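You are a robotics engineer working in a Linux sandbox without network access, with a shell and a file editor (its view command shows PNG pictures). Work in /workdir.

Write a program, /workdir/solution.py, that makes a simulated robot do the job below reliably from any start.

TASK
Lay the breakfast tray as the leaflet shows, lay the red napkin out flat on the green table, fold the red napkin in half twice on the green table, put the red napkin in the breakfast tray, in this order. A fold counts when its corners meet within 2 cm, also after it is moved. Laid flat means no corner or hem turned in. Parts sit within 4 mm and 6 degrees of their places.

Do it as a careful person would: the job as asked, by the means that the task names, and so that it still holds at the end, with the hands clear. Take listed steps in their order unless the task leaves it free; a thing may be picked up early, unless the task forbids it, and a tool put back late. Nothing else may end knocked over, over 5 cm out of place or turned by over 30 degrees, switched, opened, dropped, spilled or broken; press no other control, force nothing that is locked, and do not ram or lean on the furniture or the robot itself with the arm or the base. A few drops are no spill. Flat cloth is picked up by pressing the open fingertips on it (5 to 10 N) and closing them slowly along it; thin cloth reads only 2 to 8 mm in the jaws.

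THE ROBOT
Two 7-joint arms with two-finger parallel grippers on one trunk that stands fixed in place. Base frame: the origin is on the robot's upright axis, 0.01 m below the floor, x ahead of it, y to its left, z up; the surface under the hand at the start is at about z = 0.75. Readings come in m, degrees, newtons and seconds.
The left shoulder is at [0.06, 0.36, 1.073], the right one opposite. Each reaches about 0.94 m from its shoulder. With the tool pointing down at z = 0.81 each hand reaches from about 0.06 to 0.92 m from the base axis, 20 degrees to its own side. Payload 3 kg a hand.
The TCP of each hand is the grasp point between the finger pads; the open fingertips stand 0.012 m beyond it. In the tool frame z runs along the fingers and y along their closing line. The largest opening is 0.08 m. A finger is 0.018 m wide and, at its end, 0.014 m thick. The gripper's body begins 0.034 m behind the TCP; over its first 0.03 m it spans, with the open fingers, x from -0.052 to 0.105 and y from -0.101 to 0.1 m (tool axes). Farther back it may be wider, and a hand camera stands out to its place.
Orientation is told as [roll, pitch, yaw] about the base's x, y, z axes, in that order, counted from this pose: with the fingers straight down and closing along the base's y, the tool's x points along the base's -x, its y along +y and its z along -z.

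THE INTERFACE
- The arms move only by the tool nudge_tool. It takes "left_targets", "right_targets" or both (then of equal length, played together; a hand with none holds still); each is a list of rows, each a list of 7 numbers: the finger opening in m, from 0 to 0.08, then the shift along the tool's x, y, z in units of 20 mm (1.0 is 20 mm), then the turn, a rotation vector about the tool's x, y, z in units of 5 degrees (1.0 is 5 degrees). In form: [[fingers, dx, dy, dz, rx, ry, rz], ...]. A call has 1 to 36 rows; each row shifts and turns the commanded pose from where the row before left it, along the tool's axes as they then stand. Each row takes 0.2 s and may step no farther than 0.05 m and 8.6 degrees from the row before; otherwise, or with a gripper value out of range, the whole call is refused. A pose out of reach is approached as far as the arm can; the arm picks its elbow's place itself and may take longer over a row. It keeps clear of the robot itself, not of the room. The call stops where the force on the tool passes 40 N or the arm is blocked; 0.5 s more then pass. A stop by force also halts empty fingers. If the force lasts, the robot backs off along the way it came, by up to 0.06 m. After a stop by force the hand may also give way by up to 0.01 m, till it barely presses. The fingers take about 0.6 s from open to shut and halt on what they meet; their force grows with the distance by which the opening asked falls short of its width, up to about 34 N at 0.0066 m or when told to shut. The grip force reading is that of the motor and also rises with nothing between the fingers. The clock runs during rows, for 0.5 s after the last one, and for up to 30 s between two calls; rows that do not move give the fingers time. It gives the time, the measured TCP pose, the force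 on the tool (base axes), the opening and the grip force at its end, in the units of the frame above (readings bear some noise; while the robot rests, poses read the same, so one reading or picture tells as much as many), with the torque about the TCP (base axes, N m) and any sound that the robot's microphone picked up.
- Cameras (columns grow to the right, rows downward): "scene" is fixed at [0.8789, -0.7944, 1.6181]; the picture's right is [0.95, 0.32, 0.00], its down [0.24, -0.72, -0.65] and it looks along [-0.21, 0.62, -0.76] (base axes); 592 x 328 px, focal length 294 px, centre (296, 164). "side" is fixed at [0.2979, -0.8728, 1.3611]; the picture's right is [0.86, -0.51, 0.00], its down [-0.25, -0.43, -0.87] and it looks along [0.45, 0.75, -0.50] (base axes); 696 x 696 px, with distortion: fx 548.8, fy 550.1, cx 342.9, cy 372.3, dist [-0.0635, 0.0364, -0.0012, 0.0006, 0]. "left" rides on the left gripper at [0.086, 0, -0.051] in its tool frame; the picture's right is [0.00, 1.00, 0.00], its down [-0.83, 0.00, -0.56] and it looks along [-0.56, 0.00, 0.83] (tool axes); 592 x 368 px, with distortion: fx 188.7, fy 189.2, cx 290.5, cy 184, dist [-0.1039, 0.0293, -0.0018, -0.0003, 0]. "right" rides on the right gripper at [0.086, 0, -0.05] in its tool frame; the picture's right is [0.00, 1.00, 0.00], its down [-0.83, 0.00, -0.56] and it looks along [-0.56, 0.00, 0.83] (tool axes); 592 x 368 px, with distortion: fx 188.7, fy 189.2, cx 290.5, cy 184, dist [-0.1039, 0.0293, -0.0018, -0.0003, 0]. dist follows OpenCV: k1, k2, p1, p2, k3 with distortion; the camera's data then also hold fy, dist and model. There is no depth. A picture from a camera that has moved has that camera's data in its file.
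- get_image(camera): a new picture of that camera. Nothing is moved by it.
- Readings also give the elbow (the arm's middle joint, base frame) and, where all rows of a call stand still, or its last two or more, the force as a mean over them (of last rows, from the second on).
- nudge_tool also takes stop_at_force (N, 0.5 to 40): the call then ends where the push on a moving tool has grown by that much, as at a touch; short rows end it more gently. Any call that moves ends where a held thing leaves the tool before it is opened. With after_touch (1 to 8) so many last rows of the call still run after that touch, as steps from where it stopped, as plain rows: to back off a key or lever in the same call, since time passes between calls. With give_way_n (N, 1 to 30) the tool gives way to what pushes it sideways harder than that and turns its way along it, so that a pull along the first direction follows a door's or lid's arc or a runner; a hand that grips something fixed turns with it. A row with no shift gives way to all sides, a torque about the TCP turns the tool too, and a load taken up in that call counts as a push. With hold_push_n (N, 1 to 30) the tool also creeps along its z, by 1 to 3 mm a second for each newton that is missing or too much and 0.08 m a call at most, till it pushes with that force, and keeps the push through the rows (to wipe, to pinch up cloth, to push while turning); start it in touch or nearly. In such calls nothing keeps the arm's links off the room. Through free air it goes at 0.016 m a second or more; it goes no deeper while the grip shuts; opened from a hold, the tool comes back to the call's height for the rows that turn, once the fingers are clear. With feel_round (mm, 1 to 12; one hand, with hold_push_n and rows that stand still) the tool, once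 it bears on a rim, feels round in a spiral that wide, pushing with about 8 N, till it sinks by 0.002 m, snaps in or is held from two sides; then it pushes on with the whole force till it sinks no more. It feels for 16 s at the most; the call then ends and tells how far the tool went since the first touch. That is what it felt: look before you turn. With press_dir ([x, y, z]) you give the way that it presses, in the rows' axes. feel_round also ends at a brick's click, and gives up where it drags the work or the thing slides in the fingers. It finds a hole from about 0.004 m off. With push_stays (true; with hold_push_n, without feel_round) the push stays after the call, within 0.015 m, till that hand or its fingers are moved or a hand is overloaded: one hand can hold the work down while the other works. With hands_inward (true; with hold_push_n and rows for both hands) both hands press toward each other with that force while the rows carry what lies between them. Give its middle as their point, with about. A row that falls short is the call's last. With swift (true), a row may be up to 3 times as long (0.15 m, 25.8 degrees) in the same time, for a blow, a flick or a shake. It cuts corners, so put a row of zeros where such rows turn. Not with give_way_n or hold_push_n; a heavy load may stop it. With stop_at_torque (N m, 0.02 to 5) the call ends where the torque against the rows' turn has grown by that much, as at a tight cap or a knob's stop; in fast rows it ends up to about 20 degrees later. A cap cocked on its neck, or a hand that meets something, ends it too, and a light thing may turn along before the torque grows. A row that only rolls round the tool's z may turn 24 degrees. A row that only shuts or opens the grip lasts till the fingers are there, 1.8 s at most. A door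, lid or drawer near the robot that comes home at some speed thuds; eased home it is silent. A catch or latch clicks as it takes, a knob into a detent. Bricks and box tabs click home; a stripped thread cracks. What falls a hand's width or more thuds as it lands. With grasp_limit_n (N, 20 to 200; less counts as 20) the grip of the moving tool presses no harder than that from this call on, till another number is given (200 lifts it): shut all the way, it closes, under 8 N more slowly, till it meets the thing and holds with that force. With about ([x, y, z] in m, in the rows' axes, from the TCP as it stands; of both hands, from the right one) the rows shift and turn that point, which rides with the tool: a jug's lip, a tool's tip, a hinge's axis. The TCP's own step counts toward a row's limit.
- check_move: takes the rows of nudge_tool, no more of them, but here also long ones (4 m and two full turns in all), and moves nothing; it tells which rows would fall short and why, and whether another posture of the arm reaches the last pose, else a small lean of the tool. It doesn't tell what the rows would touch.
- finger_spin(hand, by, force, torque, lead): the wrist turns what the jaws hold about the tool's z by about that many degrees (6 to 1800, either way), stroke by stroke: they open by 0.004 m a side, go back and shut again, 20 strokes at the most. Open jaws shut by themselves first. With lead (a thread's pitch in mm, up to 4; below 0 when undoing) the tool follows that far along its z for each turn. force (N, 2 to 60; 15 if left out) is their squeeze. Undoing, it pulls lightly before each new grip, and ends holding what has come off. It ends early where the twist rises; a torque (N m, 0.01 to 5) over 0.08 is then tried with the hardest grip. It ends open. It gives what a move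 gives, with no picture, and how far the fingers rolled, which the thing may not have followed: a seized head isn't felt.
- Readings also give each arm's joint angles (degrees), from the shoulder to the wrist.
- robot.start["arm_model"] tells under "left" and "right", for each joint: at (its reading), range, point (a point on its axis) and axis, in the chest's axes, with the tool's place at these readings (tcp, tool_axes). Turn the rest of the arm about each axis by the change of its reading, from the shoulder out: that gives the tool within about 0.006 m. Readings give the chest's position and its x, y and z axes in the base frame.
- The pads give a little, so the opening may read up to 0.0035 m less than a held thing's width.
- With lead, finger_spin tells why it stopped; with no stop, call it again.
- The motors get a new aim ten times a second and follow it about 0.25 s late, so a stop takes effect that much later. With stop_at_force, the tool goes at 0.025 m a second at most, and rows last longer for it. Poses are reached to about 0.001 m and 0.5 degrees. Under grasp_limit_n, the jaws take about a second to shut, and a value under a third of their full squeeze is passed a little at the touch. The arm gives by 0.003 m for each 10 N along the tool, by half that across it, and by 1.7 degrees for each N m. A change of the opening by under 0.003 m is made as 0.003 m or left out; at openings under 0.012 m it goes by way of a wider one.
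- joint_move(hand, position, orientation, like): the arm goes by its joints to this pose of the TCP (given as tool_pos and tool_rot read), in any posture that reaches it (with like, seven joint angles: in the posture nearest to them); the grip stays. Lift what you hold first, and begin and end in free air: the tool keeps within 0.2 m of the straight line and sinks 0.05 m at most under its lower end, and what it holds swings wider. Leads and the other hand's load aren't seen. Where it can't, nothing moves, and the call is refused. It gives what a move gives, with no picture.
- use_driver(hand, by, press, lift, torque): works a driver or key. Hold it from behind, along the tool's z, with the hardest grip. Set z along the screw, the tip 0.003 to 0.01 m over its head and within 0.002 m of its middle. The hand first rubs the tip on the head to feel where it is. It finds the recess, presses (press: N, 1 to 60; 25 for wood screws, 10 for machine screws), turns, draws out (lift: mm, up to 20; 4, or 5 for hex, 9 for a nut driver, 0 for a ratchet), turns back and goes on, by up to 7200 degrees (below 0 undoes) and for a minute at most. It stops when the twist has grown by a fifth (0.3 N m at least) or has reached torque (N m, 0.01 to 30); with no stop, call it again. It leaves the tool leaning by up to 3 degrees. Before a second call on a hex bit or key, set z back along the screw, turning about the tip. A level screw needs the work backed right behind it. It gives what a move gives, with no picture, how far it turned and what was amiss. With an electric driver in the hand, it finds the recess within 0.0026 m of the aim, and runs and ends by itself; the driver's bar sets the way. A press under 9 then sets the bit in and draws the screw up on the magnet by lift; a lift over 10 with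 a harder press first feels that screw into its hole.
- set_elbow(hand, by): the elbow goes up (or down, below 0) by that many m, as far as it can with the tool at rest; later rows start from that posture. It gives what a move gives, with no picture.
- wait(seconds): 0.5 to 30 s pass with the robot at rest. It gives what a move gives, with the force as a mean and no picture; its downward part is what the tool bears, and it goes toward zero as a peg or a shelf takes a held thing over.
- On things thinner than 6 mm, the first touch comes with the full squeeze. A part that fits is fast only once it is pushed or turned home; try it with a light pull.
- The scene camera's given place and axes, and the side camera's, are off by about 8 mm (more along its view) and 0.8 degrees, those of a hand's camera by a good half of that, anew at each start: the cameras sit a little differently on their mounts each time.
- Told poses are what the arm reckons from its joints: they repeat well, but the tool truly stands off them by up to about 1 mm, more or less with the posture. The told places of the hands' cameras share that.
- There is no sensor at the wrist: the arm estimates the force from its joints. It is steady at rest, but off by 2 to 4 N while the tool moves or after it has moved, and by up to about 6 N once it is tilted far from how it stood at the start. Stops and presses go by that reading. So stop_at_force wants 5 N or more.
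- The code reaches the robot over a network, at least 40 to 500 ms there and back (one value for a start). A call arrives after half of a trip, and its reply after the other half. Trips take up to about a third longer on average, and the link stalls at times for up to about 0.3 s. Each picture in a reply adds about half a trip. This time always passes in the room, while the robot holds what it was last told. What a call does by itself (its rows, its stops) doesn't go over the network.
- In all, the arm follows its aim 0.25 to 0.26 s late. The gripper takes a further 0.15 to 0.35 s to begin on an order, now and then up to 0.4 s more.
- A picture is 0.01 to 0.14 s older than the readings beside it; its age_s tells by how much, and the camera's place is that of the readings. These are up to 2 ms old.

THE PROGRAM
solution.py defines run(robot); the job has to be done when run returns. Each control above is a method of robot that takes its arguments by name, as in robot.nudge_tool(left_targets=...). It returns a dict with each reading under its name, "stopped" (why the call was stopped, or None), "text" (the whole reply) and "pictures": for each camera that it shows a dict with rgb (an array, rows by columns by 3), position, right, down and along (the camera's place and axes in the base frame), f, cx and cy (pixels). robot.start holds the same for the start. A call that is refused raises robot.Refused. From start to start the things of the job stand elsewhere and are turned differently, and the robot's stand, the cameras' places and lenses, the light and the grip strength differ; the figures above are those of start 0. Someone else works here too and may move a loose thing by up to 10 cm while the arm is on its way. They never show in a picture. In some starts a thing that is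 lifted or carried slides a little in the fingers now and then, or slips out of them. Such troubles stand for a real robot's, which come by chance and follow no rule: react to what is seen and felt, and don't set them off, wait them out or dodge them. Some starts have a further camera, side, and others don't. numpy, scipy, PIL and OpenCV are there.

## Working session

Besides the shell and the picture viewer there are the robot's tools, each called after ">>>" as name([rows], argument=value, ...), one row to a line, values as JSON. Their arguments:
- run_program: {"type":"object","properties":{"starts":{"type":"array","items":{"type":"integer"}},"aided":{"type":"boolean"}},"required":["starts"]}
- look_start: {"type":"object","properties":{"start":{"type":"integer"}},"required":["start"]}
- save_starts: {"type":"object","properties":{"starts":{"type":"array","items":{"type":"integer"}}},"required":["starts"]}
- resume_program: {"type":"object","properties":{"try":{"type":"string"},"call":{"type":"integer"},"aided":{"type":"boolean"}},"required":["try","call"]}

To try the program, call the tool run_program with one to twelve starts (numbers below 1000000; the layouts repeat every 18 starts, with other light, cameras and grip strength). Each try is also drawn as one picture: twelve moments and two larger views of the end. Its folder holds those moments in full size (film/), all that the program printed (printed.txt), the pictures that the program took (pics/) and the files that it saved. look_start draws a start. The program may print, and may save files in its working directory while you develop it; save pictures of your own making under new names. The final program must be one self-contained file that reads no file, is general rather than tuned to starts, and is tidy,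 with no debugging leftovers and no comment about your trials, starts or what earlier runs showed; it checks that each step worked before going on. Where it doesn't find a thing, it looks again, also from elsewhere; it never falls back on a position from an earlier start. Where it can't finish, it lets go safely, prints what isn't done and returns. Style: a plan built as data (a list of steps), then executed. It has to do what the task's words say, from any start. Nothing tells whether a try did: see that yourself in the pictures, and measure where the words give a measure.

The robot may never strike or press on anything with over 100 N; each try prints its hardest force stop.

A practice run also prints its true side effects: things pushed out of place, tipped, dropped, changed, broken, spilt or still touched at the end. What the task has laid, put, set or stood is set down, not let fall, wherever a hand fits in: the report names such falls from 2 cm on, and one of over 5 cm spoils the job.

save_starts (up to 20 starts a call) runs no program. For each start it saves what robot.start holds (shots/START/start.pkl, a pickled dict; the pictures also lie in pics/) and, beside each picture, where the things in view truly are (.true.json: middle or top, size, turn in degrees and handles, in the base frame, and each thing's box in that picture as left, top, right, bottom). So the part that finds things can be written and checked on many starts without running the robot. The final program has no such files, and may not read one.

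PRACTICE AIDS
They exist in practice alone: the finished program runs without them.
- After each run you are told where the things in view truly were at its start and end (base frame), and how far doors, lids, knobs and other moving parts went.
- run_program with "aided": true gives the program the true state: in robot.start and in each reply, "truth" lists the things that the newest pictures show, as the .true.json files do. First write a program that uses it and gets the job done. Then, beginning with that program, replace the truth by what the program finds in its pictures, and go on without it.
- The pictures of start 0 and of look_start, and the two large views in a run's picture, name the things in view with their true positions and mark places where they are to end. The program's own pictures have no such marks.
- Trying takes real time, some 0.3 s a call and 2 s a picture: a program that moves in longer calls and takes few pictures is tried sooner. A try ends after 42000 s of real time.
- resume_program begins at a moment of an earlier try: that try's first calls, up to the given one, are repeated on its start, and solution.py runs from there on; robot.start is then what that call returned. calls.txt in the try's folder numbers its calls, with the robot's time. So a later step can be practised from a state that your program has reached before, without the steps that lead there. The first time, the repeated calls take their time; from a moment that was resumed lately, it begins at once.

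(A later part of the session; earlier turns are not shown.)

```bash
cd /workdir && cat src/10_base.py src/50_arms.py src/60_bench.py
```

```text
"""Lay the breakfast tray, then spread the napkin, fold it twice and put it in the tray.

The job is the list PLAN at the end of this file. Lengths are in metres and angles in degrees.
A tool pose is [x, y, z, roll, pitch, yaw] as the robot reads it; a frame is a 4 x 4 matrix.
"""
from collections import namedtuple
from contextlib import suppress
from copy import copy
from functools import cached_property
from itertools import combinations, islice, product

import cv2
import numpy as np
from scipy import ndimage
from scipy.optimize import least_squares
from scipy.spatial.distance import cdist
from scipy.spatial.transform import Rotation

HANDS = ("left", "right")
UP = np.array([0.0, 0.0, 1.0])


class Setback(Exception):
    """An attempt did not work out; the step may be tried again."""


class Blocked(Setback):
    """An arm did not get where it was sent."""


class Undone(Setback):
    """The napkin has to be laid out afresh."""


# ---------------------------------------------------------------- geometry

def norm(v):
    return np.linalg.norm(v, axis=-1)


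def unit(v):
    return v / np.maximum(norm(v), 1e-12)[..., None]


def heading(angle):
    """The level unit vector that points that many degrees left of the base's x."""
    return np.array([np.cos(np.radians(angle)), np.sin(np.radians(angle)), 0.0])


def bearing(v):
    return np.degrees(np.arctan2(v[1], v[0]))


def wrapped(angle, middle=0.0, period=360.0):
    return (angle - middle + period / 2) % period - period / 2 + middle


def angle_between(a, b):
    return np.degrees(np.arccos(np.clip(np.sum(unit(a) * unit(b), -1), -1, 1)))


def frame(rotation, origin):
    result = np.eye(4)
    result[:3, :3], result[:3, 3] = rotation, origin
    return result


def level_frame(origin, yaw=0.0, tilt=0.0):
    """A frame whose z leans by tilt toward the heading yaw."""
    return frame(Rotation.from_euler("yz", [tilt, yaw], degrees=True).as_matrix(), origin)


def shifted(start, by):
    """The frame moved by by[:3] and turned about its own origin by the rotation vector by[3:]."""
    turn = cv2.Rodrigues(np.radians(np.asarray(by[3:6], float)))[0]
    return frame(turn @ start[:3, :3], start[:3, 3] + by[:3])


def inverse(f):
    return frame(f[:3, :3].T, -f[:3, :3].T @ f[:3, 3])


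def placed(f, points):
    return np.asarray(points, float) @ f[:3, :3].T + f[:3, 3]


def pose(position, yaw=0.0, lean=0.0, roll=0.0):
    """A tool pose. A positive lean tips the hand about its closing line, camera side up."""
    return np.array([*position, roll, lean, yaw], float)


def raised(p, by):
    result = np.array(p, float)
    result[2] += by
    return result


def at_height(p, z):
    return raised(p, z - p[2])


POINTING_DOWN = np.diag([-1.0, 1.0, -1.0])


def tool_frame(p):
    return frame(Rotation.from_euler("xyz", p[3:], degrees=True).as_matrix() @ POINTING_DOWN, p[:3])


def tool_pose(f):
    return np.r_[f[:3, 3], Rotation.from_matrix(f[:3, :3] @ POINTING_DOWN).as_euler("xyz", degrees=True)]


def tipped(p, toward, angle):
    """The tool pose with its fingers swung by this angle from straight down toward a level direction."""
    return tool_pose(shifted(tool_frame(p), np.r_[0, 0, 0, angle * unit(np.cross(toward, UP))]))


def carried(p, motion):
    """The tool pose after a level motion, given as a frame."""
    return np.r_[placed(motion, p[:3]), p[3:5], p[5] + bearing(motion[:, 0])]


def box(xs, ys, zs, spacing=1.0):
    """A lattice of points that fills the box with these ranges."""
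    axes = [np.linspace(a, b, int(abs(b - a) / spacing) + 2) for a, b in (xs, ys, zs)]
    return np.array(list(product(*axes)))


def circle(radius, z, count):
    """Points and counter-clockwise tangents of a level circle round the z axis."""
    a = np.linspace(0, 2 * np.pi, count, endpoint=False)
    return (np.c_[radius * np.cos(a), radius * np.sin(a), np.full(count, z)],
            np.c_[-np.sin(a), np.cos(a), np.zeros(count)])


# ---------------------------------------------------------------- moving the arms

ROW_TIME, MAX_ROWS = 0.2, 36
SIDE = {"left": 1.0, "right": -1.0}
MIRROR = {hand: np.diag([1, side, 1, 1]) for hand, side in SIDE.items()}
MIDDLE_YAW = {"left": -60.0, "right": 60.0}
WRIST_BEHIND_TCP, WRIST_OFFSET, WRIST_REACH = 0.207, 0.088, (0.235, 0.705)
# A posture is the range in which the elbow stands outward of the line to the hand, and joint angles like it.
ELBOW_UP, ELBOW_OUT = ((-0.03, 0.06), [5, 10, 5, 105, 0, 70]), ((0.08, 0.25), [-55, 35, 85, 105, -35, 80])
ELBOW_WIDE = [-45, 50, 85, 150, -95, 65]
SQUEEZE = 21


def other(hand):
    return HANDS[1 - HANDS.index(hand)]


class Arms:
    """Moves the tools through poses given in the base frame, and takes the hands' pictures."""

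    def __init__(self, robot):
        self.robot = robot
        self.state = robot.wait(seconds=0.5)
        self.aim = {hand: self.measured(hand) for hand in HANDS}
        self.gap = {hand: self.opening(hand) for hand in HANDS}
        self.mount = {}
        for hand in HANDS:
            picture = robot.get_image(camera=hand)["pictures"][hand]
            self.mount[hand] = Mount(inverse(tool_frame(self.aim[hand])) @ camera_frame(picture))
        chest = frame(np.array(self.state["chest axes"]).T, self.state["chest position"])
        self.shoulder = {"left": placed(chest, [0.06, 0.36, 0]), "right": placed(chest, [0.06, -0.36, 0])}

    def measured(self, hand):
        return self.unwound(hand, np.r_[self.state[hand + "_tool_pos"], self.state[hand + "_tool_rot"]])

    def opening(self, hand):
        return float(np.clip(self.state[hand + "_finger_gap"], 0, OPEN))

    def shut(self, hand):
        """Shut the fingers gently; gives the width of what is between them."""
        self.jaws({hand: 0.0}, grasp_limit_n=SQUEEZE)
        return self.opening(hand)

    def force(self, hand):
        return np.array(self.state[hand + "_force"], float)

    @staticmethod
    def unwound(hand, p):
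        """The pose with its yaw counted the way round that this wrist can turn."""
        return np.r_[p[:5], wrapped(p[5], MIDDLE_YAW[hand])]

    def outward(self, hand, p):
        """The level line from the shoulder to this point or pose."""
        return at_height(p[:3] - self.shoulder[hand], 0)

    def ease(self, hand, p):
        """About how far the pose lies within the arm's range; below zero it is out of reach."""
        tool = tool_frame(p)
        pointing = tool[:3, 2]
        flange = tool[:3, 3] - WRIST_BEHIND_TCP * pointing - self.shoulder[hand]
        outward = unit(flange - (flange @ pointing) * pointing)
        stretch = norm(flange - WRIST_OFFSET * outward)
        twist = np.degrees(np.arctan2(tool[:3, 1] @ outward, -tool[:3, 0] @ outward))
        twist = abs(wrapped(twist + 45 * np.sign(MIDDLE_YAW[hand])))
        forearm = np.degrees(np.arccos(np.clip((stretch ** 2 + 0.0476) / (0.786 * stretch), -1, 1)))
        bend = angle_between(flange - WRIST_OFFSET * outward, pointing) - forearm - 12
        return min(stretch - WRIST_REACH[0], WRIST_REACH[1] - stretch, (145 - twist) / 500, (bend + 22) / 500)

    def wrist_frame(self, hand, p):
        flange = placed(tool_frame(p), [0, 0, -WRIST_BEHIND_TCP])
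        return level_frame(flange, bearing(flange - self.shoulder[hand])) @ MIRROR[hand]

    def gap_between(self, poses):
        """About how far the hands and the forearms stay apart in these poses."""
        hands = [placed(tool_frame(p), HAND_BODY) for p in poses.values()]
        forearms = [placed(self.wrist_frame(hand, p), FOREARM)[:, :2] for hand, p in poses.items()]
        return min(cdist(*hands).min(), cdist(*forearms).min() - 2 * FOREARM_RADIUS)

    def elbow_outward(self, hand):
        outward = SIDE[hand] * heading(bearing(self.outward(hand, self.aim[hand])) + 90)
        return (self.state[hand + "_elbow"] - self.shoulder[hand]) @ outward

    def set_elbow(self, hand, posture):
        """Undo the drift of the elbow, so that the forearms keep apart; the tool ends where it is."""
        (least, most), joints = posture
        if not least < self.elbow_outward(hand) < most:
            self.swing(hand, self.aim[hand], joints)

    def swing(self, hand, p, joints):
        """Go to the pose by the joints, into a posture like this one, if the robot can."""
        with suppress(self.robot.Refused):
            self.state = self.robot.joint_move(hand=hand, position=p[:3].tolist(), orientation=p[3:].tolist(),
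                                               like=joints + list(self.state[hand + "_joint angles"][len(joints):]))
            self.aim[hand] = self.measured(hand)

    def raise_elbows(self):
        """With the tools at rest, raise an elbow that has sunk toward the other arm."""
        for hand in HANDS:
            if self.elbow_outward(hand) < -0.08:
                with suppress(self.robot.Refused):
                    self.state = self.robot.set_elbow(hand=hand, by=0.2)
                    self.aim[hand] = self.measured(hand)

    def steps(self, paths, speed):
        """For each hand, its aim and then one pose a row along its path; the hands keep time."""
        stops = {hand: [self.aim[hand]] + [self.unwound(hand, p) for p in path] for hand, path in paths.items()}
        legs = np.array([np.diff(way, axis=0) for way in stops.values()])
        rows = np.maximum(norm(legs[..., :3]) / (speed * ROW_TIME), abs(legs[..., 3:]).sum(-1) / 8.4)
        counts = np.maximum(np.ceil(rows.max(axis=0) - 1e-6), 1).astype(int)
        return {hand: np.vstack([way[0]] + [np.linspace(a, b, n + 1)[1:] for a, b, n in zip(way, way[1:], counts)])
                for hand, way in stops.items()}

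    def rows(self, hand, poses):
        frames = [tool_frame(p) for p in poses]
        changes = [inverse(a) @ b for a, b in zip(frames, frames[1:])]
        return [np.r_[self.gap[hand], change[:3, 3] / 0.02,
                      Rotation.from_matrix(change[:3, :3]).as_rotvec(degrees=True) / 5].tolist()
                for change in changes]

    def can_follow(self, paths):
        targets = {}
        for hand, poses in self.steps(paths, 0.24).items():
            some = np.unique(np.linspace(0, len(poses) - 1, MAX_ROWS).round().astype(int))
            targets[hand + "_targets"] = self.rows(hand, poses[some])
        return "would fall short" not in self.robot.check_move(**targets)["text"]

    def follow(self, paths, speed, **options):
        """Play the paths; gives why the robot stopped on the way, or None. A small shortfall is made good."""
        steps = self.steps(paths, speed)
        for first in range(0, len(next(iter(steps.values()))) - 1, MAX_ROWS):
            chunk = {hand: poses[first:first + MAX_ROWS + 1] for hand, poses in steps.items()}
            short = self.play(chunk, options)
            if short and not self.state["stopped"] and all(norm((self.aim[hand] - poses[-1])[:3]) < 0.06
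                                                           for hand, poses in chunk.items()):
                short = self.play(self.steps({hand: poses[-1:] for hand, poses in chunk.items()}, 0.05), options)
            if self.state["stopped"] or short:
                return self.state["stopped"] or "the arm fell short"
        return None

    def play(self, steps, options):
        """Make one call of these steps; tells whether an arm fell short."""
        self.state = self.robot.nudge_tool(
            **{hand + "_targets": self.rows(hand, poses) for hand, poses in steps.items()}, **options)
        arrived = [self.take_aim(hand, poses) for hand, poses in steps.items()]
        return not all(arrived) and "out of reach" in self.state["text"]

    def take_aim(self, hand, poses):
        """Keep track of the commanded pose after a call; tells whether the tool got to the last pose."""
        now = self.measured(hand)
        miss = now - poses[-1]
        close = norm(miss[:3]) < 0.003 and norm(miss[3:]) < 1.5 and not self.state["stopped"]
        self.aim[hand] = poses[-1] + (0.15 if close else 1.0) * miss
        return norm(miss[:3]) < 0.012 and norm(miss[3:]) < 5

    def move(self, paths, speed=0.24, **options):
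        stopped = self.follow(paths, speed, **options)
        if stopped:
            raise Blocked(stopped)

    def go(self, hand, *poses, speed=0.24):
        self.move({hand: poses}, speed)

    def touch(self, hand, goal, force=6, speed=0.012):
        """Move toward the goal till the tool meets something; tells whether it did."""
        return self.follow({hand: [goal]}, speed, stop_at_force=force) is not None

    def jaws(self, gaps, rows=1, pause=0, slides=None, **options):
        """After a pause of rows, bring the fingers of these hands to these openings over so many rows,
        while the hands slide that far along their closing lines."""
        targets = {}
        for hand, gap in gaps.items():
            table = np.zeros((pause + rows, 7))
            table[:, 0] = np.r_[[self.gap[hand]] * pause, np.linspace(self.opening(hand), gap, rows + 1)[1:]]
            table[pause:, 2] = slides[hand] / rows / 0.02 if slides else 0
            targets[hand + "_targets"] = table.tolist()
        self.state = self.robot.nudge_tool(**targets, **options)
        self.gap.update(gaps)
        self.aim.update({hand: self.measured(hand) for hand in slides or ()})

    def glide(self, paths, gap):
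        """Follow short paths slowly, while the fingers go evenly to this opening."""
        steps, targets = self.steps(paths, 0.05), {}
        for hand, poses in steps.items():
            table = np.array(self.rows(hand, poses))
            table[:, 0] = np.linspace(self.gap[hand], gap, len(poses))[1:]
            targets[hand + "_targets"], self.gap[hand] = table.tolist(), gap
        self.state = self.robot.nudge_tool(**targets, grasp_limit_n=SQUEEZE)
        arrived = [self.take_aim(hand, poses) for hand, poses in steps.items()]
        if self.state["stopped"] or not all(arrived):
            raise Blocked(self.state["stopped"] or "the arm fell short")

    def rest(self, seconds):
        self.state = self.robot.wait(seconds=seconds)

    def look(self, hand):
        return View(self.robot.get_image(camera=hand)["pictures"][hand], self.mount[hand], self.opening(hand))


# ---------------------------------------------------------------- the workplace

TALL, LOW, HEAP = 0.28, 0.02, 0.07
OVER_THINGS = 0.13
STANDPOINTS = [[(0.0, 0.0, 0.34), (0.09, 0.08, 0.34)],
               [(-0.06, -0.08, 0.3), (0.12, 0.0, 0.24)],
               [(-0.05, 0.14, 0.24), (0.12, 0.15, 0.24), (0.0, -0.12, 0.34)]]


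class Bench:
    """The arms, and what is known of the table and of the things on it."""

    def __init__(self, robot):
        self.robot, self.arms = robot, Arms(robot)
        self.table = self.table_half = self.tray = self.chart = self.heights = None
        self.views, self.parts, self.laid, self.tried = [], {}, set(), []
        self.napkin, self.facing, self.last_held, self.outcomes = None, 0.0, [], []

    @property
    def top(self):
        return self.table[2, 3]

    def get_bearings(self):
        """Find the table and the tray, and calibrate the hands' cameras."""
        arms = self.arms
        if min(arms.gap.values()) < OPEN:
            arms.jaws(dict.fromkeys(HANDS, OPEN))
        first = [arms.look(hand) for hand in HANDS]
        scene = View(self.robot.get_image(camera="scene")["pictures"]["scene"])
        self.table, self.table_half = find_table(first + [scene], 0.75)
        views = self.look_from_above()
        for pair in zip(first, views):
            calibrate_on_pads(pair)
        self.table, self.table_half = find_table(views, self.top)
        tray = find_tray(views, Chart(views, self.table, self.table_half - 0.02, 0.003))
        views += self.look_at_tray(tray)
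        self.tray = calibrate_on_tray(views, tray)
        if support(views[2:], tray_outline, self.tray)[0] < 0.3:
            raise Setback("the tray could not be measured")
        self.table, self.table_half = find_table(views[:2], self.tray[2, 3])
        self.map_table(views[:2])

    def look_from_above(self, ahead=0.0, aside=0.0, height=0.34):
        x, y = min(self.table[0, 3] - 0.08, 0.56) + ahead, self.table[1, 3] + 0.02 + aside
        self.arms.raise_elbows()
        self.travel({hand: pose([x - (hand == "right") * max(ahead, 0), y + 0.24 * SIDE[hand], self.top + height],
                                0, 20) for hand in HANDS})
        return [self.arms.look(hand) for hand in HANDS]

    def look_around(self, standpoints):
        return [view for standpoint in standpoints for view in self.look_from_above(*standpoint)]

    def look_at_tray(self, tray):
        views = []
        for point, yaw, lean in (([0.05, 0, 0.15], 0, 15), ([0.06, 0.05, 0.13], 60, 0)):
            self.arms.go("right", pose(placed(tray, point), bearing(tray[:, 0]) + yaw, lean))
            views.append(self.arms.look("right"))
        return views

    def survey(self, standpoints):
        """Look over the whole table, measure the tray and chart what stands where."""
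        views = self.look_around(standpoints)
        if support(views, tray_border, self.tray)[0] < 0.4:
            tray = find_tray(views, Chart(views, self.table, self.table_half - 0.02, 0.003))
            tray[2, 3] = self.top
            self.note_tray(tray)
        close = self.look_at_tray(self.tray)
        for view, part in product(close, self.laid):
            view.ignore(placed(self.parts[part], part.skin))
        _, tray = best_shift(close, tray_outline, self.tray, square_of_shifts(0.006, 0.001))
        self.note_tray(refined(close, tray_outline, tray, [0.003, 0.003, 0, 0, 0, 1], (4, 2)))
        self.map_table(views)

    def follow_tray(self, views):
        """Measure the tray anew by what shows of its border, in case it was nudged."""
        turned = [self.tray @ level_frame([0, 0, 0], turn) for turn in range(-9, 10, 3)]
        score, tray = max((best_shift(views, tray_border, tray, square_of_shifts(0.045, 0.003)) for tray in turned),
                          key=lambda result: result[0])
        if score < 0.25:
            raise Setback("the tray is not in view")
        self.note_tray(refined(views, tray_border, tray, [0.005, 0.005, 0, 0, 0, 2], (4, 2)))
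        self.map_table(self.views)

    def note_tray(self, tray):
        for part in self.laid:
            self.parts[part] = tray @ inverse(self.tray) @ self.parts[part]
        self.tray = tray

    def map_table(self, views):
        """Chart the table: how high the tray, the leaflet and other things stand on it."""
        self.views = views
        self.chart = chart = Chart(views, self.table, self.table_half - 0.012, 0.003)
        in_tray = placed(inverse(self.tray), chart.points)[..., :2]
        self.on_tray = (abs(in_tray) < TRAY_HALF + 0.004).all(-1)
        hollow = (abs(in_tray - TRAY_BED[:2]) < TRAY_BED_HALF).all(-1)
        hollow |= np.any([norm(in_tray - well[:2]) < 0.004 for well in WELLS], axis=0)
        self.ground = np.select([hollow, self.on_tray], [TRAY_FLOOR, TRAY_TOP])
        others = ndimage.binary_fill_holes(~chart.bare & ~chart.cloth & ~self.on_tray) & ~chart.cloth
        self.tall = others & (chart.distance_to(chart.opened(others, 0.05)) < 0.025)
        leaning = np.minimum(LOW + 3.2 * chart.cell * np.cumsum(self.tall, axis=0), TALL)
        low = chart.opened(others & chart.covered & (chart.distance_to(chart.cloth) > 0.025), 0.006)
        self.fixed = np.select([self.tall, low], [leaning, LOW], self.ground)
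        self.note_heights()

    def note_heights(self, without=None):
        """Make the maps of what a hand must stay above: with a narrow and with a wide berth."""
        heights = self.fixed.astype(np.float32)
        for part, where in sorted(self.parts.items(), key=lambda item: item[0] is not without):
            skin = placed(where, part.skin)
            apart = norm((self.chart.points - where[:3, 3])[..., :2]) - norm((skin - where[:3, 3])[:, :2]).max()
            if part is not without:
                heights[apart < 0] = skin[:, 2].max() - self.top
            elif skin[:, 2].min() < self.top + 0.003:
                heights[(apart < 0.03) & ~self.tall & ~self.on_tray] = 0
        self.heights = [cv2.dilate(heights, cv2.getStructuringElement(cv2.MORPH_ELLIPSE, (n, n))) for n in (3, 7, 13)]

    def clearance(self, points, berth=0):
        return (points[..., 2] - self.top - self.chart.read(self.heights[berth], points)).min()

    def room(self, hand, p):
        """By how much the pose is within reach, and the hand and its wrist clear of things and of the wall behind."""
        body = np.vstack([placed(tool_frame(p), HAND_BODY), placed(self.arms.wrist_frame(hand, p), UNDER_WRIST)])
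        return min(self.arms.ease(hand, p), self.clearance(body, 1) - 0.008, self.before_wall(body).min())

    def before_wall(self, points):
        return self.table_half[0] - 0.005 - (points - self.table[:3, 3]) @ self.table[:3, 0]

    def within_edges(self, points):
        return (self.table_half - abs(placed(inverse(self.table), points)[..., :2])).min(axis=-1)

    def reaching(self, hand, point, yaw):
        """The pose at this point with the fingers down, or leaning no more than it takes to have room there."""
        upright, outward = pose(point, yaw), self.arms.outward(hand, point)
        if self.room(hand, upright) > 0.004:
            return upright
        poses = [pose(point, yaw, lean) for lean in sorted(range(-18, 25, 3), key=abs)]
        if point[2] > self.top + 0.09 and norm(outward) > 0.5:
            poses += [tipped(upright, outward, tilt) for tilt in range(3, 61, 3)]
        return max(poses, key=lambda p: min(self.room(hand, p), 0.006))

    def times_tried(self, p):
        """How often fingers have stood about like this of late, to no avail."""
        return sum(norm(q[:2] - p[:2]) < 0.025 and abs(wrapped(q[5] - p[5], 0, 180)) < 25 for q in self.tried)

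    def aloft(self, hand, p, height):
        """The pose raised to at least this height, and moved in or out as far as the arm needs there."""
        up, outward = at_height(p, max(p[2], self.top + height)), np.r_[unit(self.arms.outward(hand, p)), 0, 0, 0]
        return max((up + by * outward for by in (0, 0.02, -0.02, 0.04, -0.04)),
                   key=lambda q: min(self.arms.ease(hand, q), 0.005))

    def route(self, hand, goal, height):
        """Up, across and down to the goal, in a bow toward the robot if something tall is in the way."""
        start, goal = self.arms.aim[hand], self.arms.unwound(hand, goal)
        up, over = (self.aloft(hand, p, height) for p in (start, goal))
        for bow in (0.0, 0.06, 0.12, 0.2):
            back = np.r_[-bow * self.table[:3, 0], 0, 0, 0]
            way = [up, 0.8 * up + 0.2 * over + back, 0.2 * up + 0.8 * over + back, over]
            passed = np.vstack([np.linspace(a, b, 8)[1:] for a, b in zip(way, way[1:])])[2:-3]
            if self.heights is None or min(self.clearance(placed(tool_frame(p), HAND_BODY), 1) for p in passed) > 0:
                break
        return way + [goal]

    def travel(self, goals, height=OVER_THINGS, speed=0.24):
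        self.arms.move({hand: self.route(hand, goal, height) for hand, goal in goals.items()}, speed)

    def untangle(self):
        """Bring the hands apart and up, and the arms into a plain posture. A wrist bent backward rises only outstretched."""
        arms = self.arms
        arms.raise_elbows()
        apart = np.r_[0.025 * unit(arms.aim["left"][:2] - arms.aim["right"][:2]), 0, 0, 0, 0]
        arms.follow({hand: [arms.aim[hand] + side * apart] for hand, side in SIDE.items()}, 0.05)
        for hand in HANDS:
            up = self.aloft(hand, pose(arms.aim[hand][:3], arms.aim[hand][5]), 0.34)
            if arms.state[hand + "_joint angles"][5] < 0:
                up = tipped(up, arms.outward(hand, up), 55)
            arms.follow({hand: [up]}, 0.1)
            if arms.aim[hand][2] > self.top + 0.3:
                arms.swing(hand, self.reaching(hand, up[:3], MIDDLE_YAW[hand]), ELBOW_UP[1])

    def parked(self, hand):
        return pose([0.36, min(0.54 * SIDE[hand], max(self.table[1, 3] + 0.6, 0.36)), self.top + 0.34])

    def send(self, hand, goal, **options):
        """Bring one hand to the goal and the other one out of its way."""
        idle = other(hand)
        if norm(self.arms.aim[idle][:2] - goal[:2]) < 0.3:
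            self.travel({idle: self.parked(idle)})
        self.travel({hand: goal, idle: self.parked(idle)}, **options)
```

```bash
cd /workdir && cat src/80_cloth.py src/85_lift.py
```

```text
# ---------------------------------------------------------------- seeing the napkin

NAPKIN, DIAGONAL = 0.368, 0.52
EDGE_STEP = 0.002
SQUARE_ENOUGH = 0.3

# A corner's sides are the directions in which the outline leaves it: onward and backward.
# Its squareness, from 0 to 1, is how much it looks like one of the napkin's own corners lying flat.
Corner = namedtuple("Corner", "point sides squareness")
# A quadrangle's corners are front left, back left, back right and front right; each side follows its corner.
# Its tips are the outline's farthest points toward them. The outline strays that far from its sides,
# and by its bluntness from its corners.
Quadrangle = namedtuple("Quadrangle", "corners sides tips stray bluntness")


def line_through(points):
    middle = points.mean(axis=0)
    direction = np.linalg.svd(points - middle, full_matrices=False)[2][0]
    return middle, direction * np.sign(direction @ (points[-1] - points[0]))


def crossing(first, second):
    """Where two lines meet, each a point and a direction."""
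    (a, along_a), (b, along_b) = first, second
    return a + along_a * np.linalg.lstsq(np.c_[along_a, -along_b], b - a, rcond=None)[0][0]


class Sheet:
    """The napkin's outline as it shows from above."""

    def __init__(self, bench, views, height=0.0):
        surface = shifted(bench.table, [0, 0, height + 0.002, 0, 0, 0])
        self.views = views
        self.chart = chart = Chart(views, surface, bench.table_half + 0.05, 0.002)
        red = chart.opened(chart.closest["red"] & ~chart.bare, 0.002)
        blurred = chart.closest["wood"] & (chart.distance_to(chart.bare) < 0.007) & (chart.distance_to(red) < 0.007)
        found = patches(ndimage.binary_fill_holes(~chart.opened(~(red | blurred), 0.004)))
        if not found or found[0].sum() * chart.cell ** 2 < 0.05 * NAPKIN ** 2:
            raise Setback("the napkin is not in view")
        self.mask = found[0]
        self.openness = self.mask.sum() * (chart.cell / NAPKIN) ** 2
        self.middle = at_height(chart.points[self.mask].mean(axis=0), bench.top)
        self.edge = self.sharpened(self.traced())
        self.depth = chart.depth_in(self.mask)
        shade = np.log(chart.rgb[..., 0] + 10)
        self.creases = abs(cv2.GaussianBlur(shade, (0, 0), 1) - cv2.GaussianBlur(shade, (0, 0), 2))
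        angles = angle_between(*(np.roll(self.edge, k, axis=0) - self.edge for k in (14, -14)))
        peaks = (angles == ndimage.minimum_filter1d(angles, 21, mode="wrap")) & (angles < 150)
        corners = [self.corner_at(k) for k in np.flatnonzero(peaks)]
        self.corners = [c for c in corners if np.cross(*c.sides)[2] > 0]

    def traced(self):
        """Evenly spaced points counter-clockwise round the mask."""
        cells = cv2.findContours(self.mask.astype(np.uint8), cv2.RETR_EXTERNAL, cv2.CHAIN_APPROX_NONE)[0][0]
        loop = ndimage.gaussian_filter1d(self.chart.point(cells[:, 0, ::-1]), 1, axis=0, mode="wrap")
        run = np.r_[0, np.cumsum(norm(np.diff(loop, axis=0)))]
        return np.array([np.interp(np.arange(0, run[-1], EDGE_STEP), run, c) for c in loop.T]).T

    def sharpened(self, edge):
        """The outline moved to where the colour is midway between the napkin's and that of the ground."""
        out = np.cross(unit(np.roll(edge, -2, axis=0) - np.roll(edge, 2, axis=0)), UP)
        across = edge[:, None] + out[:, None] * np.linspace(-0.0075, 0.0075, 16)[:, None]
        r, g, _ = sample(self.chart.rgb, self.chart.cells(across)[..., ::-1]).T
        redness = (r - g) / (r + g + 10)
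        share = np.clip((redness - redness[-1] + 0.005) / (abs(redness[0] - redness[-1]) + 0.01), 0, 1)
        return edge + out * 0.016 * (share.mean(axis=0)[:, None] - 0.5)

    def corner_at(self, k):
        """The corner at this point of the outline, judged near its tip and, as that may be bent, farther off."""
        near = (norm(self.chart.points - self.edge[k]) < 0.08) & (self.depth > 0.009)
        roughness = max(np.percentile(self.creases[near], 95) - 0.015, 0) if near.any() else 0.1
        readings = []
        for first, last, trust in ((4, 24, 1.0), (18, 42, 0.75)):
            runs = [self.edge[(k + way * np.arange(first, last)) % len(self.edge)] for way in (1, -1)]
            lines = [line_through(run) for run in runs]
            meeting, sides = crossing(*lines), np.array([along for _, along in lines])
            waviness = max(norm(np.cross(run - middle, along)).max() for run, (middle, along) in zip(runs, lines))
            flaws = [(angle_between(*sides) - 90) / 18, norm(meeting - self.edge[k]) / (first * EDGE_STEP),
                     waviness / 0.006, roughness / 0.025]
            squareness = trust * np.exp(-norm(flaws) ** 2)
            if squareness > SQUARE_ENOUGH or not readings:
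                readings.append(Corner(meeting if squareness > SQUARE_ENOUGH else self.edge[k], sides, squareness))
        return max(readings, key=lambda corner: corner.squareness)

    def quadrangle(self, facing):
        """The four-sided figure closest to the outline, with its front about toward this heading."""
        rough, _ = self.chart.rectangle(self.mask)
        rough = level_frame(rough[:3, 3], wrapped(bearing(rough[:, 0]), facing, 90))
        tips = [(placed(inverse(rough), self.edge) @ heading(way)).argmax() for way in (45, 135, 225, 315)]
        starts, ends, strays = [], [], []
        for first, last in zip(tips, np.roll(tips, -1)):
            side = np.roll(self.edge, -first, axis=0)[8:max((last - first) % len(self.edge) - 8, 12)]
            middle, along = line_through(side)
            out = np.cross(along, UP)
            offsets = (side - middle) @ out
            starts.append((middle + out * np.median(offsets[:20]), along))
            ends.append((middle + out * np.median(offsets[-20:]), along))
            strays.append(abs(offsets).max())
        corners = np.array([crossing(starts[k], ends[k - 1]) for k in range(4)])
        return Quadrangle(corners, norm(np.roll(corners, -1, axis=0) - corners), self.edge[tips], max(strays),
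                          cdist(corners, self.edge).min(axis=1))

    def pinch_site(self, point, yaw, gap):
        """The place nearest to the point where both open fingertips stand on the cloth, or None."""
        sites = point + square_of_shifts(0.09, 0.002)
        footprint = box((-0.011, 0.011), (-gap / 2 - 0.013, gap / 2 + 0.013), (0, 0), 0.05)[::2]
        depths = self.chart.read(self.depth, sites[:, None] + placed(level_frame([0, 0, 0], yaw), footprint))
        sites = sites[depths.min(axis=1) > 0.003]
        return sites[norm(sites - point).argmin()] if len(sites) else None


def is_flat(sheet, leeway=0.003):
    """Whether the napkin lies at its full size, with straight hems and no corner turned in.

    A corner that curls up still covers its place in a slanting view, and looks less blunt than it is.
    """
    corners, sides, _, stray, bluntness = sheet.quadrangle(0)
    spans = (sides[:2] + sides[2:]) / 2
    curls_up = sheet.chart.read(sheet.chart.count["red"], corners + 0.006 * unit(sheet.middle - corners)) > 0
    flaws = [NAPKIN - 0.002 - spans.mean(), NAPKIN - 0.005 - spans.min(), stray - 0.009,
             *bluntness - np.where(curls_up, 0.008, 0.0105)]
    return max(flaws) < leeway


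def find_napkin(bench):
    for standpoints in STANDPOINTS:
        views = bench.look_around(standpoints)
        with suppress(Setback):
            return Sheet(bench, views).middle
    raise Setback("the napkin is nowhere to be seen")


def look_at_napkin(bench):
    """Look down from both sides on where the napkin was last; if it isn't there, find it and look again."""
    arms = bench.arms
    arms.gap.update(dict.fromkeys(HANDS, OPEN))
    yaw = bearing(bench.table[:, 0])
    for _ in range(3):
        expected = find_napkin(bench) if bench.napkin is None else bench.napkin
        bench.napkin = None
        arms.raise_elbows()
        above = np.r_[np.clip(expected[:2], (0.4, -0.13), (0.66, 0.16)), bench.top + 0.36]
        bench.travel({hand: bench.reaching(hand, above + 0.19 * side * heading(yaw + 90), yaw - 90 * side)
                      for hand, side in SIDE.items()})
        sheet = Sheet(bench, [arms.look(hand) for hand in HANDS])
        bench.napkin = sheet.middle
        if norm(sheet.middle - expected) < 0.12:
            return sheet
    raise Setback("the napkin does not stay where it is")


# ---------------------------------------------------------------- holding the napkin

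# How far from its shoulder a hand works: high over the table, down on it, and there with room to spare.
HIGH_RANGE, LOW_RANGE, EASY_RANGE = (0.27, 0.88), (0.38, 0.82), (0.39, 0.78)
ARMS_APART, LEAST_SPAN = 0.018, 0.19
CLOTH_READS, ONE_LAYER_READS, STALLED_READS = (0.001, 0.02), 0.00255, 0.008
SPLAY = 0.02
PINCH_PUSH, RESTING_PUSH = 9, 5

# A pinch's pose is that of the open fingers on the cloth. As they shut, the one on the tool's
# +y or -y side may keep its place: then still is 1 or -1, else 0. It reads within a range once it holds.
Pinch = namedtuple("Pinch", "pose gap still reads", defaults=[0, CLOTH_READS])
# How cloth is laid down: how long and wide it lies, how far the hands go while it sinks, how high they end,
# and how they are to stand about its middle when they take it next.
Drape = namedtuple("Drape", "length width run height next_stances")


def face_to_face(distance, yaw):
    """The stance of two hands that face each other, the left one with this yaw."""
    return {hand: pose(-side * distance / 2 * heading(yaw), yaw + 90 - 90 * side) for hand, side in SIDE.items()}


def side_by_side(ahead):
    """The stance of two hands that hold a hem."""
    return {hand: pose([ahead, 0.14 * side, 0]) for hand, side in SIDE.items()}


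def find_lanes(bench, stance, drape, facings):
    """Places to end a lay in, each after how tight it is there for the cloth and for hands that stand like this.

    The roomiest come first; above a tightness of 1, something hardly fits.
    """
    def off(mask):
        return chart.read(-chart.depth_in(mask), ends, 1)

    def least(margin, offsets):
        """For each end, the least that the margin comes to at these offsets from it."""
        cells = np.round(offsets @ bench.table[:3, :2] / (3 * chart.cell)).astype(int)
        shape = np.zeros([2 * abs(cells).max() + 1] * 2, np.uint8)
        shape[tuple(cells.T + abs(cells).max())] = 1
        return cv2.erode(margin.astype(np.float32), shape, borderType=cv2.BORDER_REPLICATE)

    chart = bench.chart
    bench.note_heights()
    ends = chart.point(np.moveaxis(np.indices(np.array(chart.bare.shape) // 3 + 20), 0, -1) * 3 - 30)
    on_table, off_wall = 1.5 * (bench.within_edges(ends) - 0.03), 2 * bench.before_wall(ends) - 0.02
    off_things, off_tall_things, off_leaflet = (off(bench.heights[0] > height) for height in (0.003, 0.03, 0.16))
    off_loose_things = off((bench.fixed > 0) & (chart.distance_to(bench.on_tray | bench.tall) > 0.03))
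    stations = [(stance, 0, LOW_RANGE, 0.02), (stance, drape.run, HIGH_RANGE, 0.08)]
    stations += [(poses, drape.length / 2 - 0.015, EASY_RANGE, 0.01) for poses in drape.next_stances]
    lanes = []
    for facing in facings:
        lane, forward = level_frame([0, 0, 0], facing), level_frame([0, 0, 0], wrapped(facing, 0, 180))
        across = (-drape.width / 2, drape.width / 2)
        lying, swept = (placed(lane, box((0.015 - length, 0.015), across, (0, 0), 0.03))
                        for length in (drape.length, drape.run + 0.03))
        margins = [least(on_table, lying), least(off_things, lying) - 0.01, least(off_loose_things, swept) - 0.025,
                   least(off_tall_things, swept) + 0.02]
        for (poses, back, (near, far), leeway), hand in product(stations, HANDS):
            if hand in poses:
                tool = level_frame(-back * heading(facing)) @ forward @ tool_frame(poses[hand])
                stretch = norm((ends + tool[:3, 3] - bench.arms.shoulder[hand])[..., :2])
                body = placed(tool, HAND_BODY)
                wrist = placed(level_frame(tool[:3, 3], -20 * SIDE[hand]) @ MIRROR[hand], UNDER_WRIST)
                margins += [stretch - near, 1.5 * (far - stretch), least(off_tall_things, body) + leeway,
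                            least(off_leaflet, wrist) + 2 * leeway - 0.03, least(off_wall, body)]
        tightness = np.exp(-np.array(margins) / 0.015).sum(axis=0)
        tightness += 6 * (ends[..., 1] - drape.length / 2 * lane[1, 0]) ** 2
        for _ in range(3):
            end = ends.reshape(-1, 3)[tightness.argmin()]
            lane = np.r_[end[:2], drape.height, facing]
            middle = level_frame(end - (drape.length / 2 - 0.015) * heading(facing)) @ forward
            gaps = [bench.arms.gap_between({hand: carried(p, middle) for hand, p in poses.items()})
                    for poses in (stance, *drape.next_stances) if len(poses) == 2]
            lanes.append((tightness.min() + np.exp((ARMS_APART - np.array(gaps)) / 0.01).sum(), lane))
            tightness[norm(ends - end) < 0.025] = np.inf
    return sorted(lanes, key=lambda option: option[0])


def ways_to_lay(bench, stance, drape, facings):
    """Lanes with their drapes, the best first. A long run is worth some tightness: it opens curled corners."""
    drapes = [(cost, drape._replace(run=drape.length + more)) for cost, more in ((0, 0.13), (0.5, 0.08), (1.5, 0.03))]
    options = [(tightness + cost, lane, drape) for cost, drape in drapes
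               for tightness, lane in find_lanes(bench, stance, drape, facings)]
    return [option[1:] for option in sorted(options, key=lambda option: option[0])]


def behind(place, back, height):
    return np.r_[place[:2] - back * heading(place[3])[:2], height, place[3:]]


def descent(lane, drape):
    """The places that the hands pass as they lay cloth down in this lane."""
    return [behind(lane, drape.run, drape.length + 0.025), behind(lane, drape.run - 0.01, drape.length + 0.003),
            behind(lane, drape.length - 0.03, drape.length - 0.04), behind(lane, 0.02, drape.height + 0.005), lane]


class Lift:
    """Pinches that are led as one. A place tells where their middle is: [x, y, height, heading]."""

    def __init__(self, bench, pinches, facing):
        self.bench, self.arms, self.pinches = bench, bench.arms, pinches
        poses = {hand: p + np.r_[still * gap / 2 * heading(p[5] + 90), 0, 0, 0]
                 for hand, (p, gap, still, _) in pinches.items()}
        middle = np.mean([p[:3] for p in poses.values()], axis=0)
        self.place = np.r_[middle - UP * bench.top, facing]
        self.offsets = {hand: carried(p, inverse(level_frame(middle, facing))) for hand, p in poses.items()}
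        self.way_in = {hand: [raised(pinch.pose, 0.1), pinch.pose] for hand, pinch in pinches.items()}

    def stance(self):
        """The hands' poses about their middle when they stand side by side."""
        about_turn = level_frame([0, 0, 0], self.place[3] - wrapped(self.place[3], 0, 180))
        return {hand: carried(p, about_turn) for hand, p in self.offsets.items()}

    def poses(self, place):
        motion = level_frame(place[:3] + UP * self.bench.top, place[3])
        poses = {hand: carried(p, motion) for hand, p in self.offsets.items()}
        return {hand: self.bench.reaching(hand, p[:3], p[5]) for hand, p in poses.items()}

    def paths(self, *places):
        stops = [self.place, *places]
        passed = [self.poses(place) for a, b in zip(stops, stops[1:])
                  for place in np.linspace(a, b, int(max(norm((b - a)[:3]) / 0.1, abs(b - a)[3] / 12)) + 2)[1:]]
        return {hand: [poses[hand] for poses in passed] for hand in self.offsets}

    def lead(self, *places, speed=0.12, **options):
        self.arms.move(self.paths(*places), speed, **options)
        self.place = places[-1]

    def fits(self, *places):
        """Whether the hands have room and the arms keep clear of each other on the way through these places."""
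        paths = self.paths(*places)
        passed = [dict(zip(paths, poses)) for poses in zip(*paths.values())]
        return (all(self.bench.room(hand, p) > -0.008 for poses in passed for hand, p in poses.items())
                and all(len(poses) == 1 or self.arms.gap_between(poses) > ARMS_APART for poses in passed))

    def can_pass(self, *places):
        """Whether the robot, too, finds that way possible from the posture that it has now."""
        return self.fits(*places) and self.arms.can_follow({hand: self.way_in[hand] + path
                                                            for hand, path in self.paths(*places).items()})

    def touch_down(self):
        self.arms.follow({hand: [at_height(self.arms.aim[hand], self.bench.top + FINGERTIP + 0.005)]
                          for hand in self.pinches}, 0.025, stop_at_force=7)

    def get_ready(self, posture):
        """High above the table, turn the hands as the pinches need them and park an idle one.

        Close to its shoulder, an arm presses steadily only with the elbow out.
        """
        bench, arms = self.bench, self.arms
        arms.move({hand: [bench.reaching(hand, arms.aim[hand][:3], self.pinches[hand].pose[5])
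                          if hand in self.pinches else bench.parked(hand)] for hand in HANDS})
        for hand, pinch in self.pinches.items():
            arms.set_elbow(hand, posture if norm(arms.outward(hand, pinch.pose)) > 0.42 else ELBOW_OUT)

    def approach(self):
        """Set the open fingertips on the cloth."""
        self.arms.gap.update({hand: pinch.gap for hand, pinch in self.pinches.items()})
        self.bench.travel({hand: raised(pinch.pose, 0.04) for hand, pinch in self.pinches.items()})
        self.touch_down()

    def bear_down(self):
        self.slide_fingers({hand: pinch.gap for hand, pinch in self.pinches.items()}, 1, 6, hold_push_n=RESTING_PUSH)

    def press_and_slide(self, motions):
        """Set the fingertips on the cloth and take it along as each hand goes through its level motions."""
        arms = self.arms
        self.approach()
        self.bear_down()
        arms.follow({hand: [carried(arms.aim[hand], motion) for motion in way] for hand, way in motions.items()},
                    0.035, hold_push_n=RESTING_PUSH)
        self.rise()

    def slide_fingers(self, gaps, rows, pause, **options):
        """Bring the pressing fingertips to these openings; those that are to keep their place do so."""
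        slides = {hand: pinch.still * (self.arms.gap[hand] - gaps[hand]) / 2 for hand, pinch in self.pinches.items()}
        self.arms.jaws(gaps, rows, pause, slides, **options)

    def close(self):
        """Shut the pressing fingers gently; where they stall on a blunt ridge, squeeze it flat."""
        arms, shut = self.arms, dict.fromkeys(self.pinches, 0.0)
        self.slide_fingers(shut, 12, 7, hold_push_n=PINCH_PUSH, grasp_limit_n=SQUEEZE)
        stalled = {hand: 0.0 for hand in self.pinches if arms.opening(hand) > STALLED_READS}
        for squeeze in (200, SQUEEZE) if stalled else ():
            arms.jaws(stalled, 1, 5, grasp_limit_n=squeeze)
        self.rise(0.008, 0.02)

    def nip(self):
        """Shut the fingers just clear of the table, so that they take all layers alike by their edges."""
        self.bear_down()
        self.rise(0.0025, 0.02)
        self.arms.jaws(dict.fromkeys(self.pinches, 0.0), 12, grasp_limit_n=SQUEEZE)
        self.rise(0.008, 0.02)

    def take(self, closing=close):
        """Press the open fingertips on the cloth, close them slowly along it and make sure that they hold it."""
        bench = self.bench
        earlier, bench.tried = bench.tried, bench.tried + [pinch.pose for pinch in self.pinches.values()]
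        self.approach()
        closing(self)
        self.way_in = {hand: [] for hand in self.pinches}
        missed = [pinch.pose for hand, pinch in self.pinches.items()
                  if not pinch.reads[0] < self.arms.opening(hand) < pinch.reads[1]]
        if missed:
            bench.tried = earlier + missed
            self.unpinch()
            self.rise()
            raise Setback("the fingers did not catch the napkin")

    def check(self):
        if min(self.arms.opening(hand) for hand in self.pinches) < CLOTH_READS[0]:
            raise Setback("the napkin slipped from the fingers")

    def shake(self, stroke):
        arms = self.arms
        arms.move({hand: [arms.aim[hand] + np.r_[stroke, 0, 0, 0], arms.aim[hand]] * 2 for hand in self.pinches},
                  0.74, swift=True)
        arms.rest(0.7)
        arms.aim.update({hand: arms.measured(hand) for hand in self.pinches})

    def span(self):
        return norm((self.offsets["left"] - self.offsets["right"])[:2])

    def set_apart(self, span):
        for p in self.offsets.values():
            p[:2] = 0, np.sign(p[1]) * span / 2

    def stretch(self):
        """Move the hands apart till the cloth between them is taut, then ease it a little."""
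        least = self.span()
        self.set_apart(max(least, 0.4))
        self.arms.follow(self.paths(self.place), 0.008, stop_at_force=5)
        self.set_apart(max(least, norm((self.arms.measured("left") - self.arms.measured("right"))[:3]) - 0.012))
        self.lead(self.place)

    def lay(self, lane, drape, speed):
        """Let the hanging hem graze the table, then sink while going ahead, so that the cloth trails out flat."""
        start, *onward = descent(lane, drape)
        self.bench.napkin = at_height(behind(lane, drape.length / 2, 0)[:3], self.bench.top)
        self.lead(start, speed=0.2)
        self.arms.rest(1.5)
        self.lead(*onward, speed=speed)

    def unpinch(self):
        """Loosen the fingers, then open them while they press, which smooths their pleat out."""
        self.touch_down()
        self.arms.jaws(dict.fromkeys(self.pinches, 0.012), 2)
        self.slide_fingers({hand: pinch.gap for hand, pinch in self.pinches.items()}, 10, 5, hold_push_n=RESTING_PUSH)

    def let_go_of_hem(self):
        """Land moving back and inward, which splays the drooping corners; then open, and draw the slack out."""
        spare = min(self.arms.gap_between(self.poses(self.place)) - ARMS_APART, self.span() - LEAST_SPAN)
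        self.set_apart(self.span() - np.clip(spare, 0, 2 * SPLAY))
        self.lead(behind(self.place, SPLAY, FINGERTIP + 0.01), speed=0.05)
        self.unpinch()
        lane = level_frame([0, 0, 0], self.place[3])
        pulls = {hand: placed(lane, [2 * SPLAY, np.sign(p[1]) * SPLAY, 0]) for hand, p in self.offsets.items()}
        self.arms.follow({hand: [self.arms.aim[hand] + np.r_[pull, 0, 0, 0]] for hand, pull in pulls.items()}, 0.03,
                         hold_push_n=RESTING_PUSH)

    def push_over(self):
        """Open the fingers and lay the ridge that stood between them over to the front."""
        self.arms.jaws(dict.fromkeys(self.pinches, 0.03), 3)
        self.arms.follow(self.paths(behind(self.place, -0.04, 0.03)), 0.06)
        self.rise()

    def rise(self, height=0.06, speed=0.08):
        self.arms.follow({hand: [raised(self.arms.aim[hand], height)] for hand in self.pinches}, speed)
```

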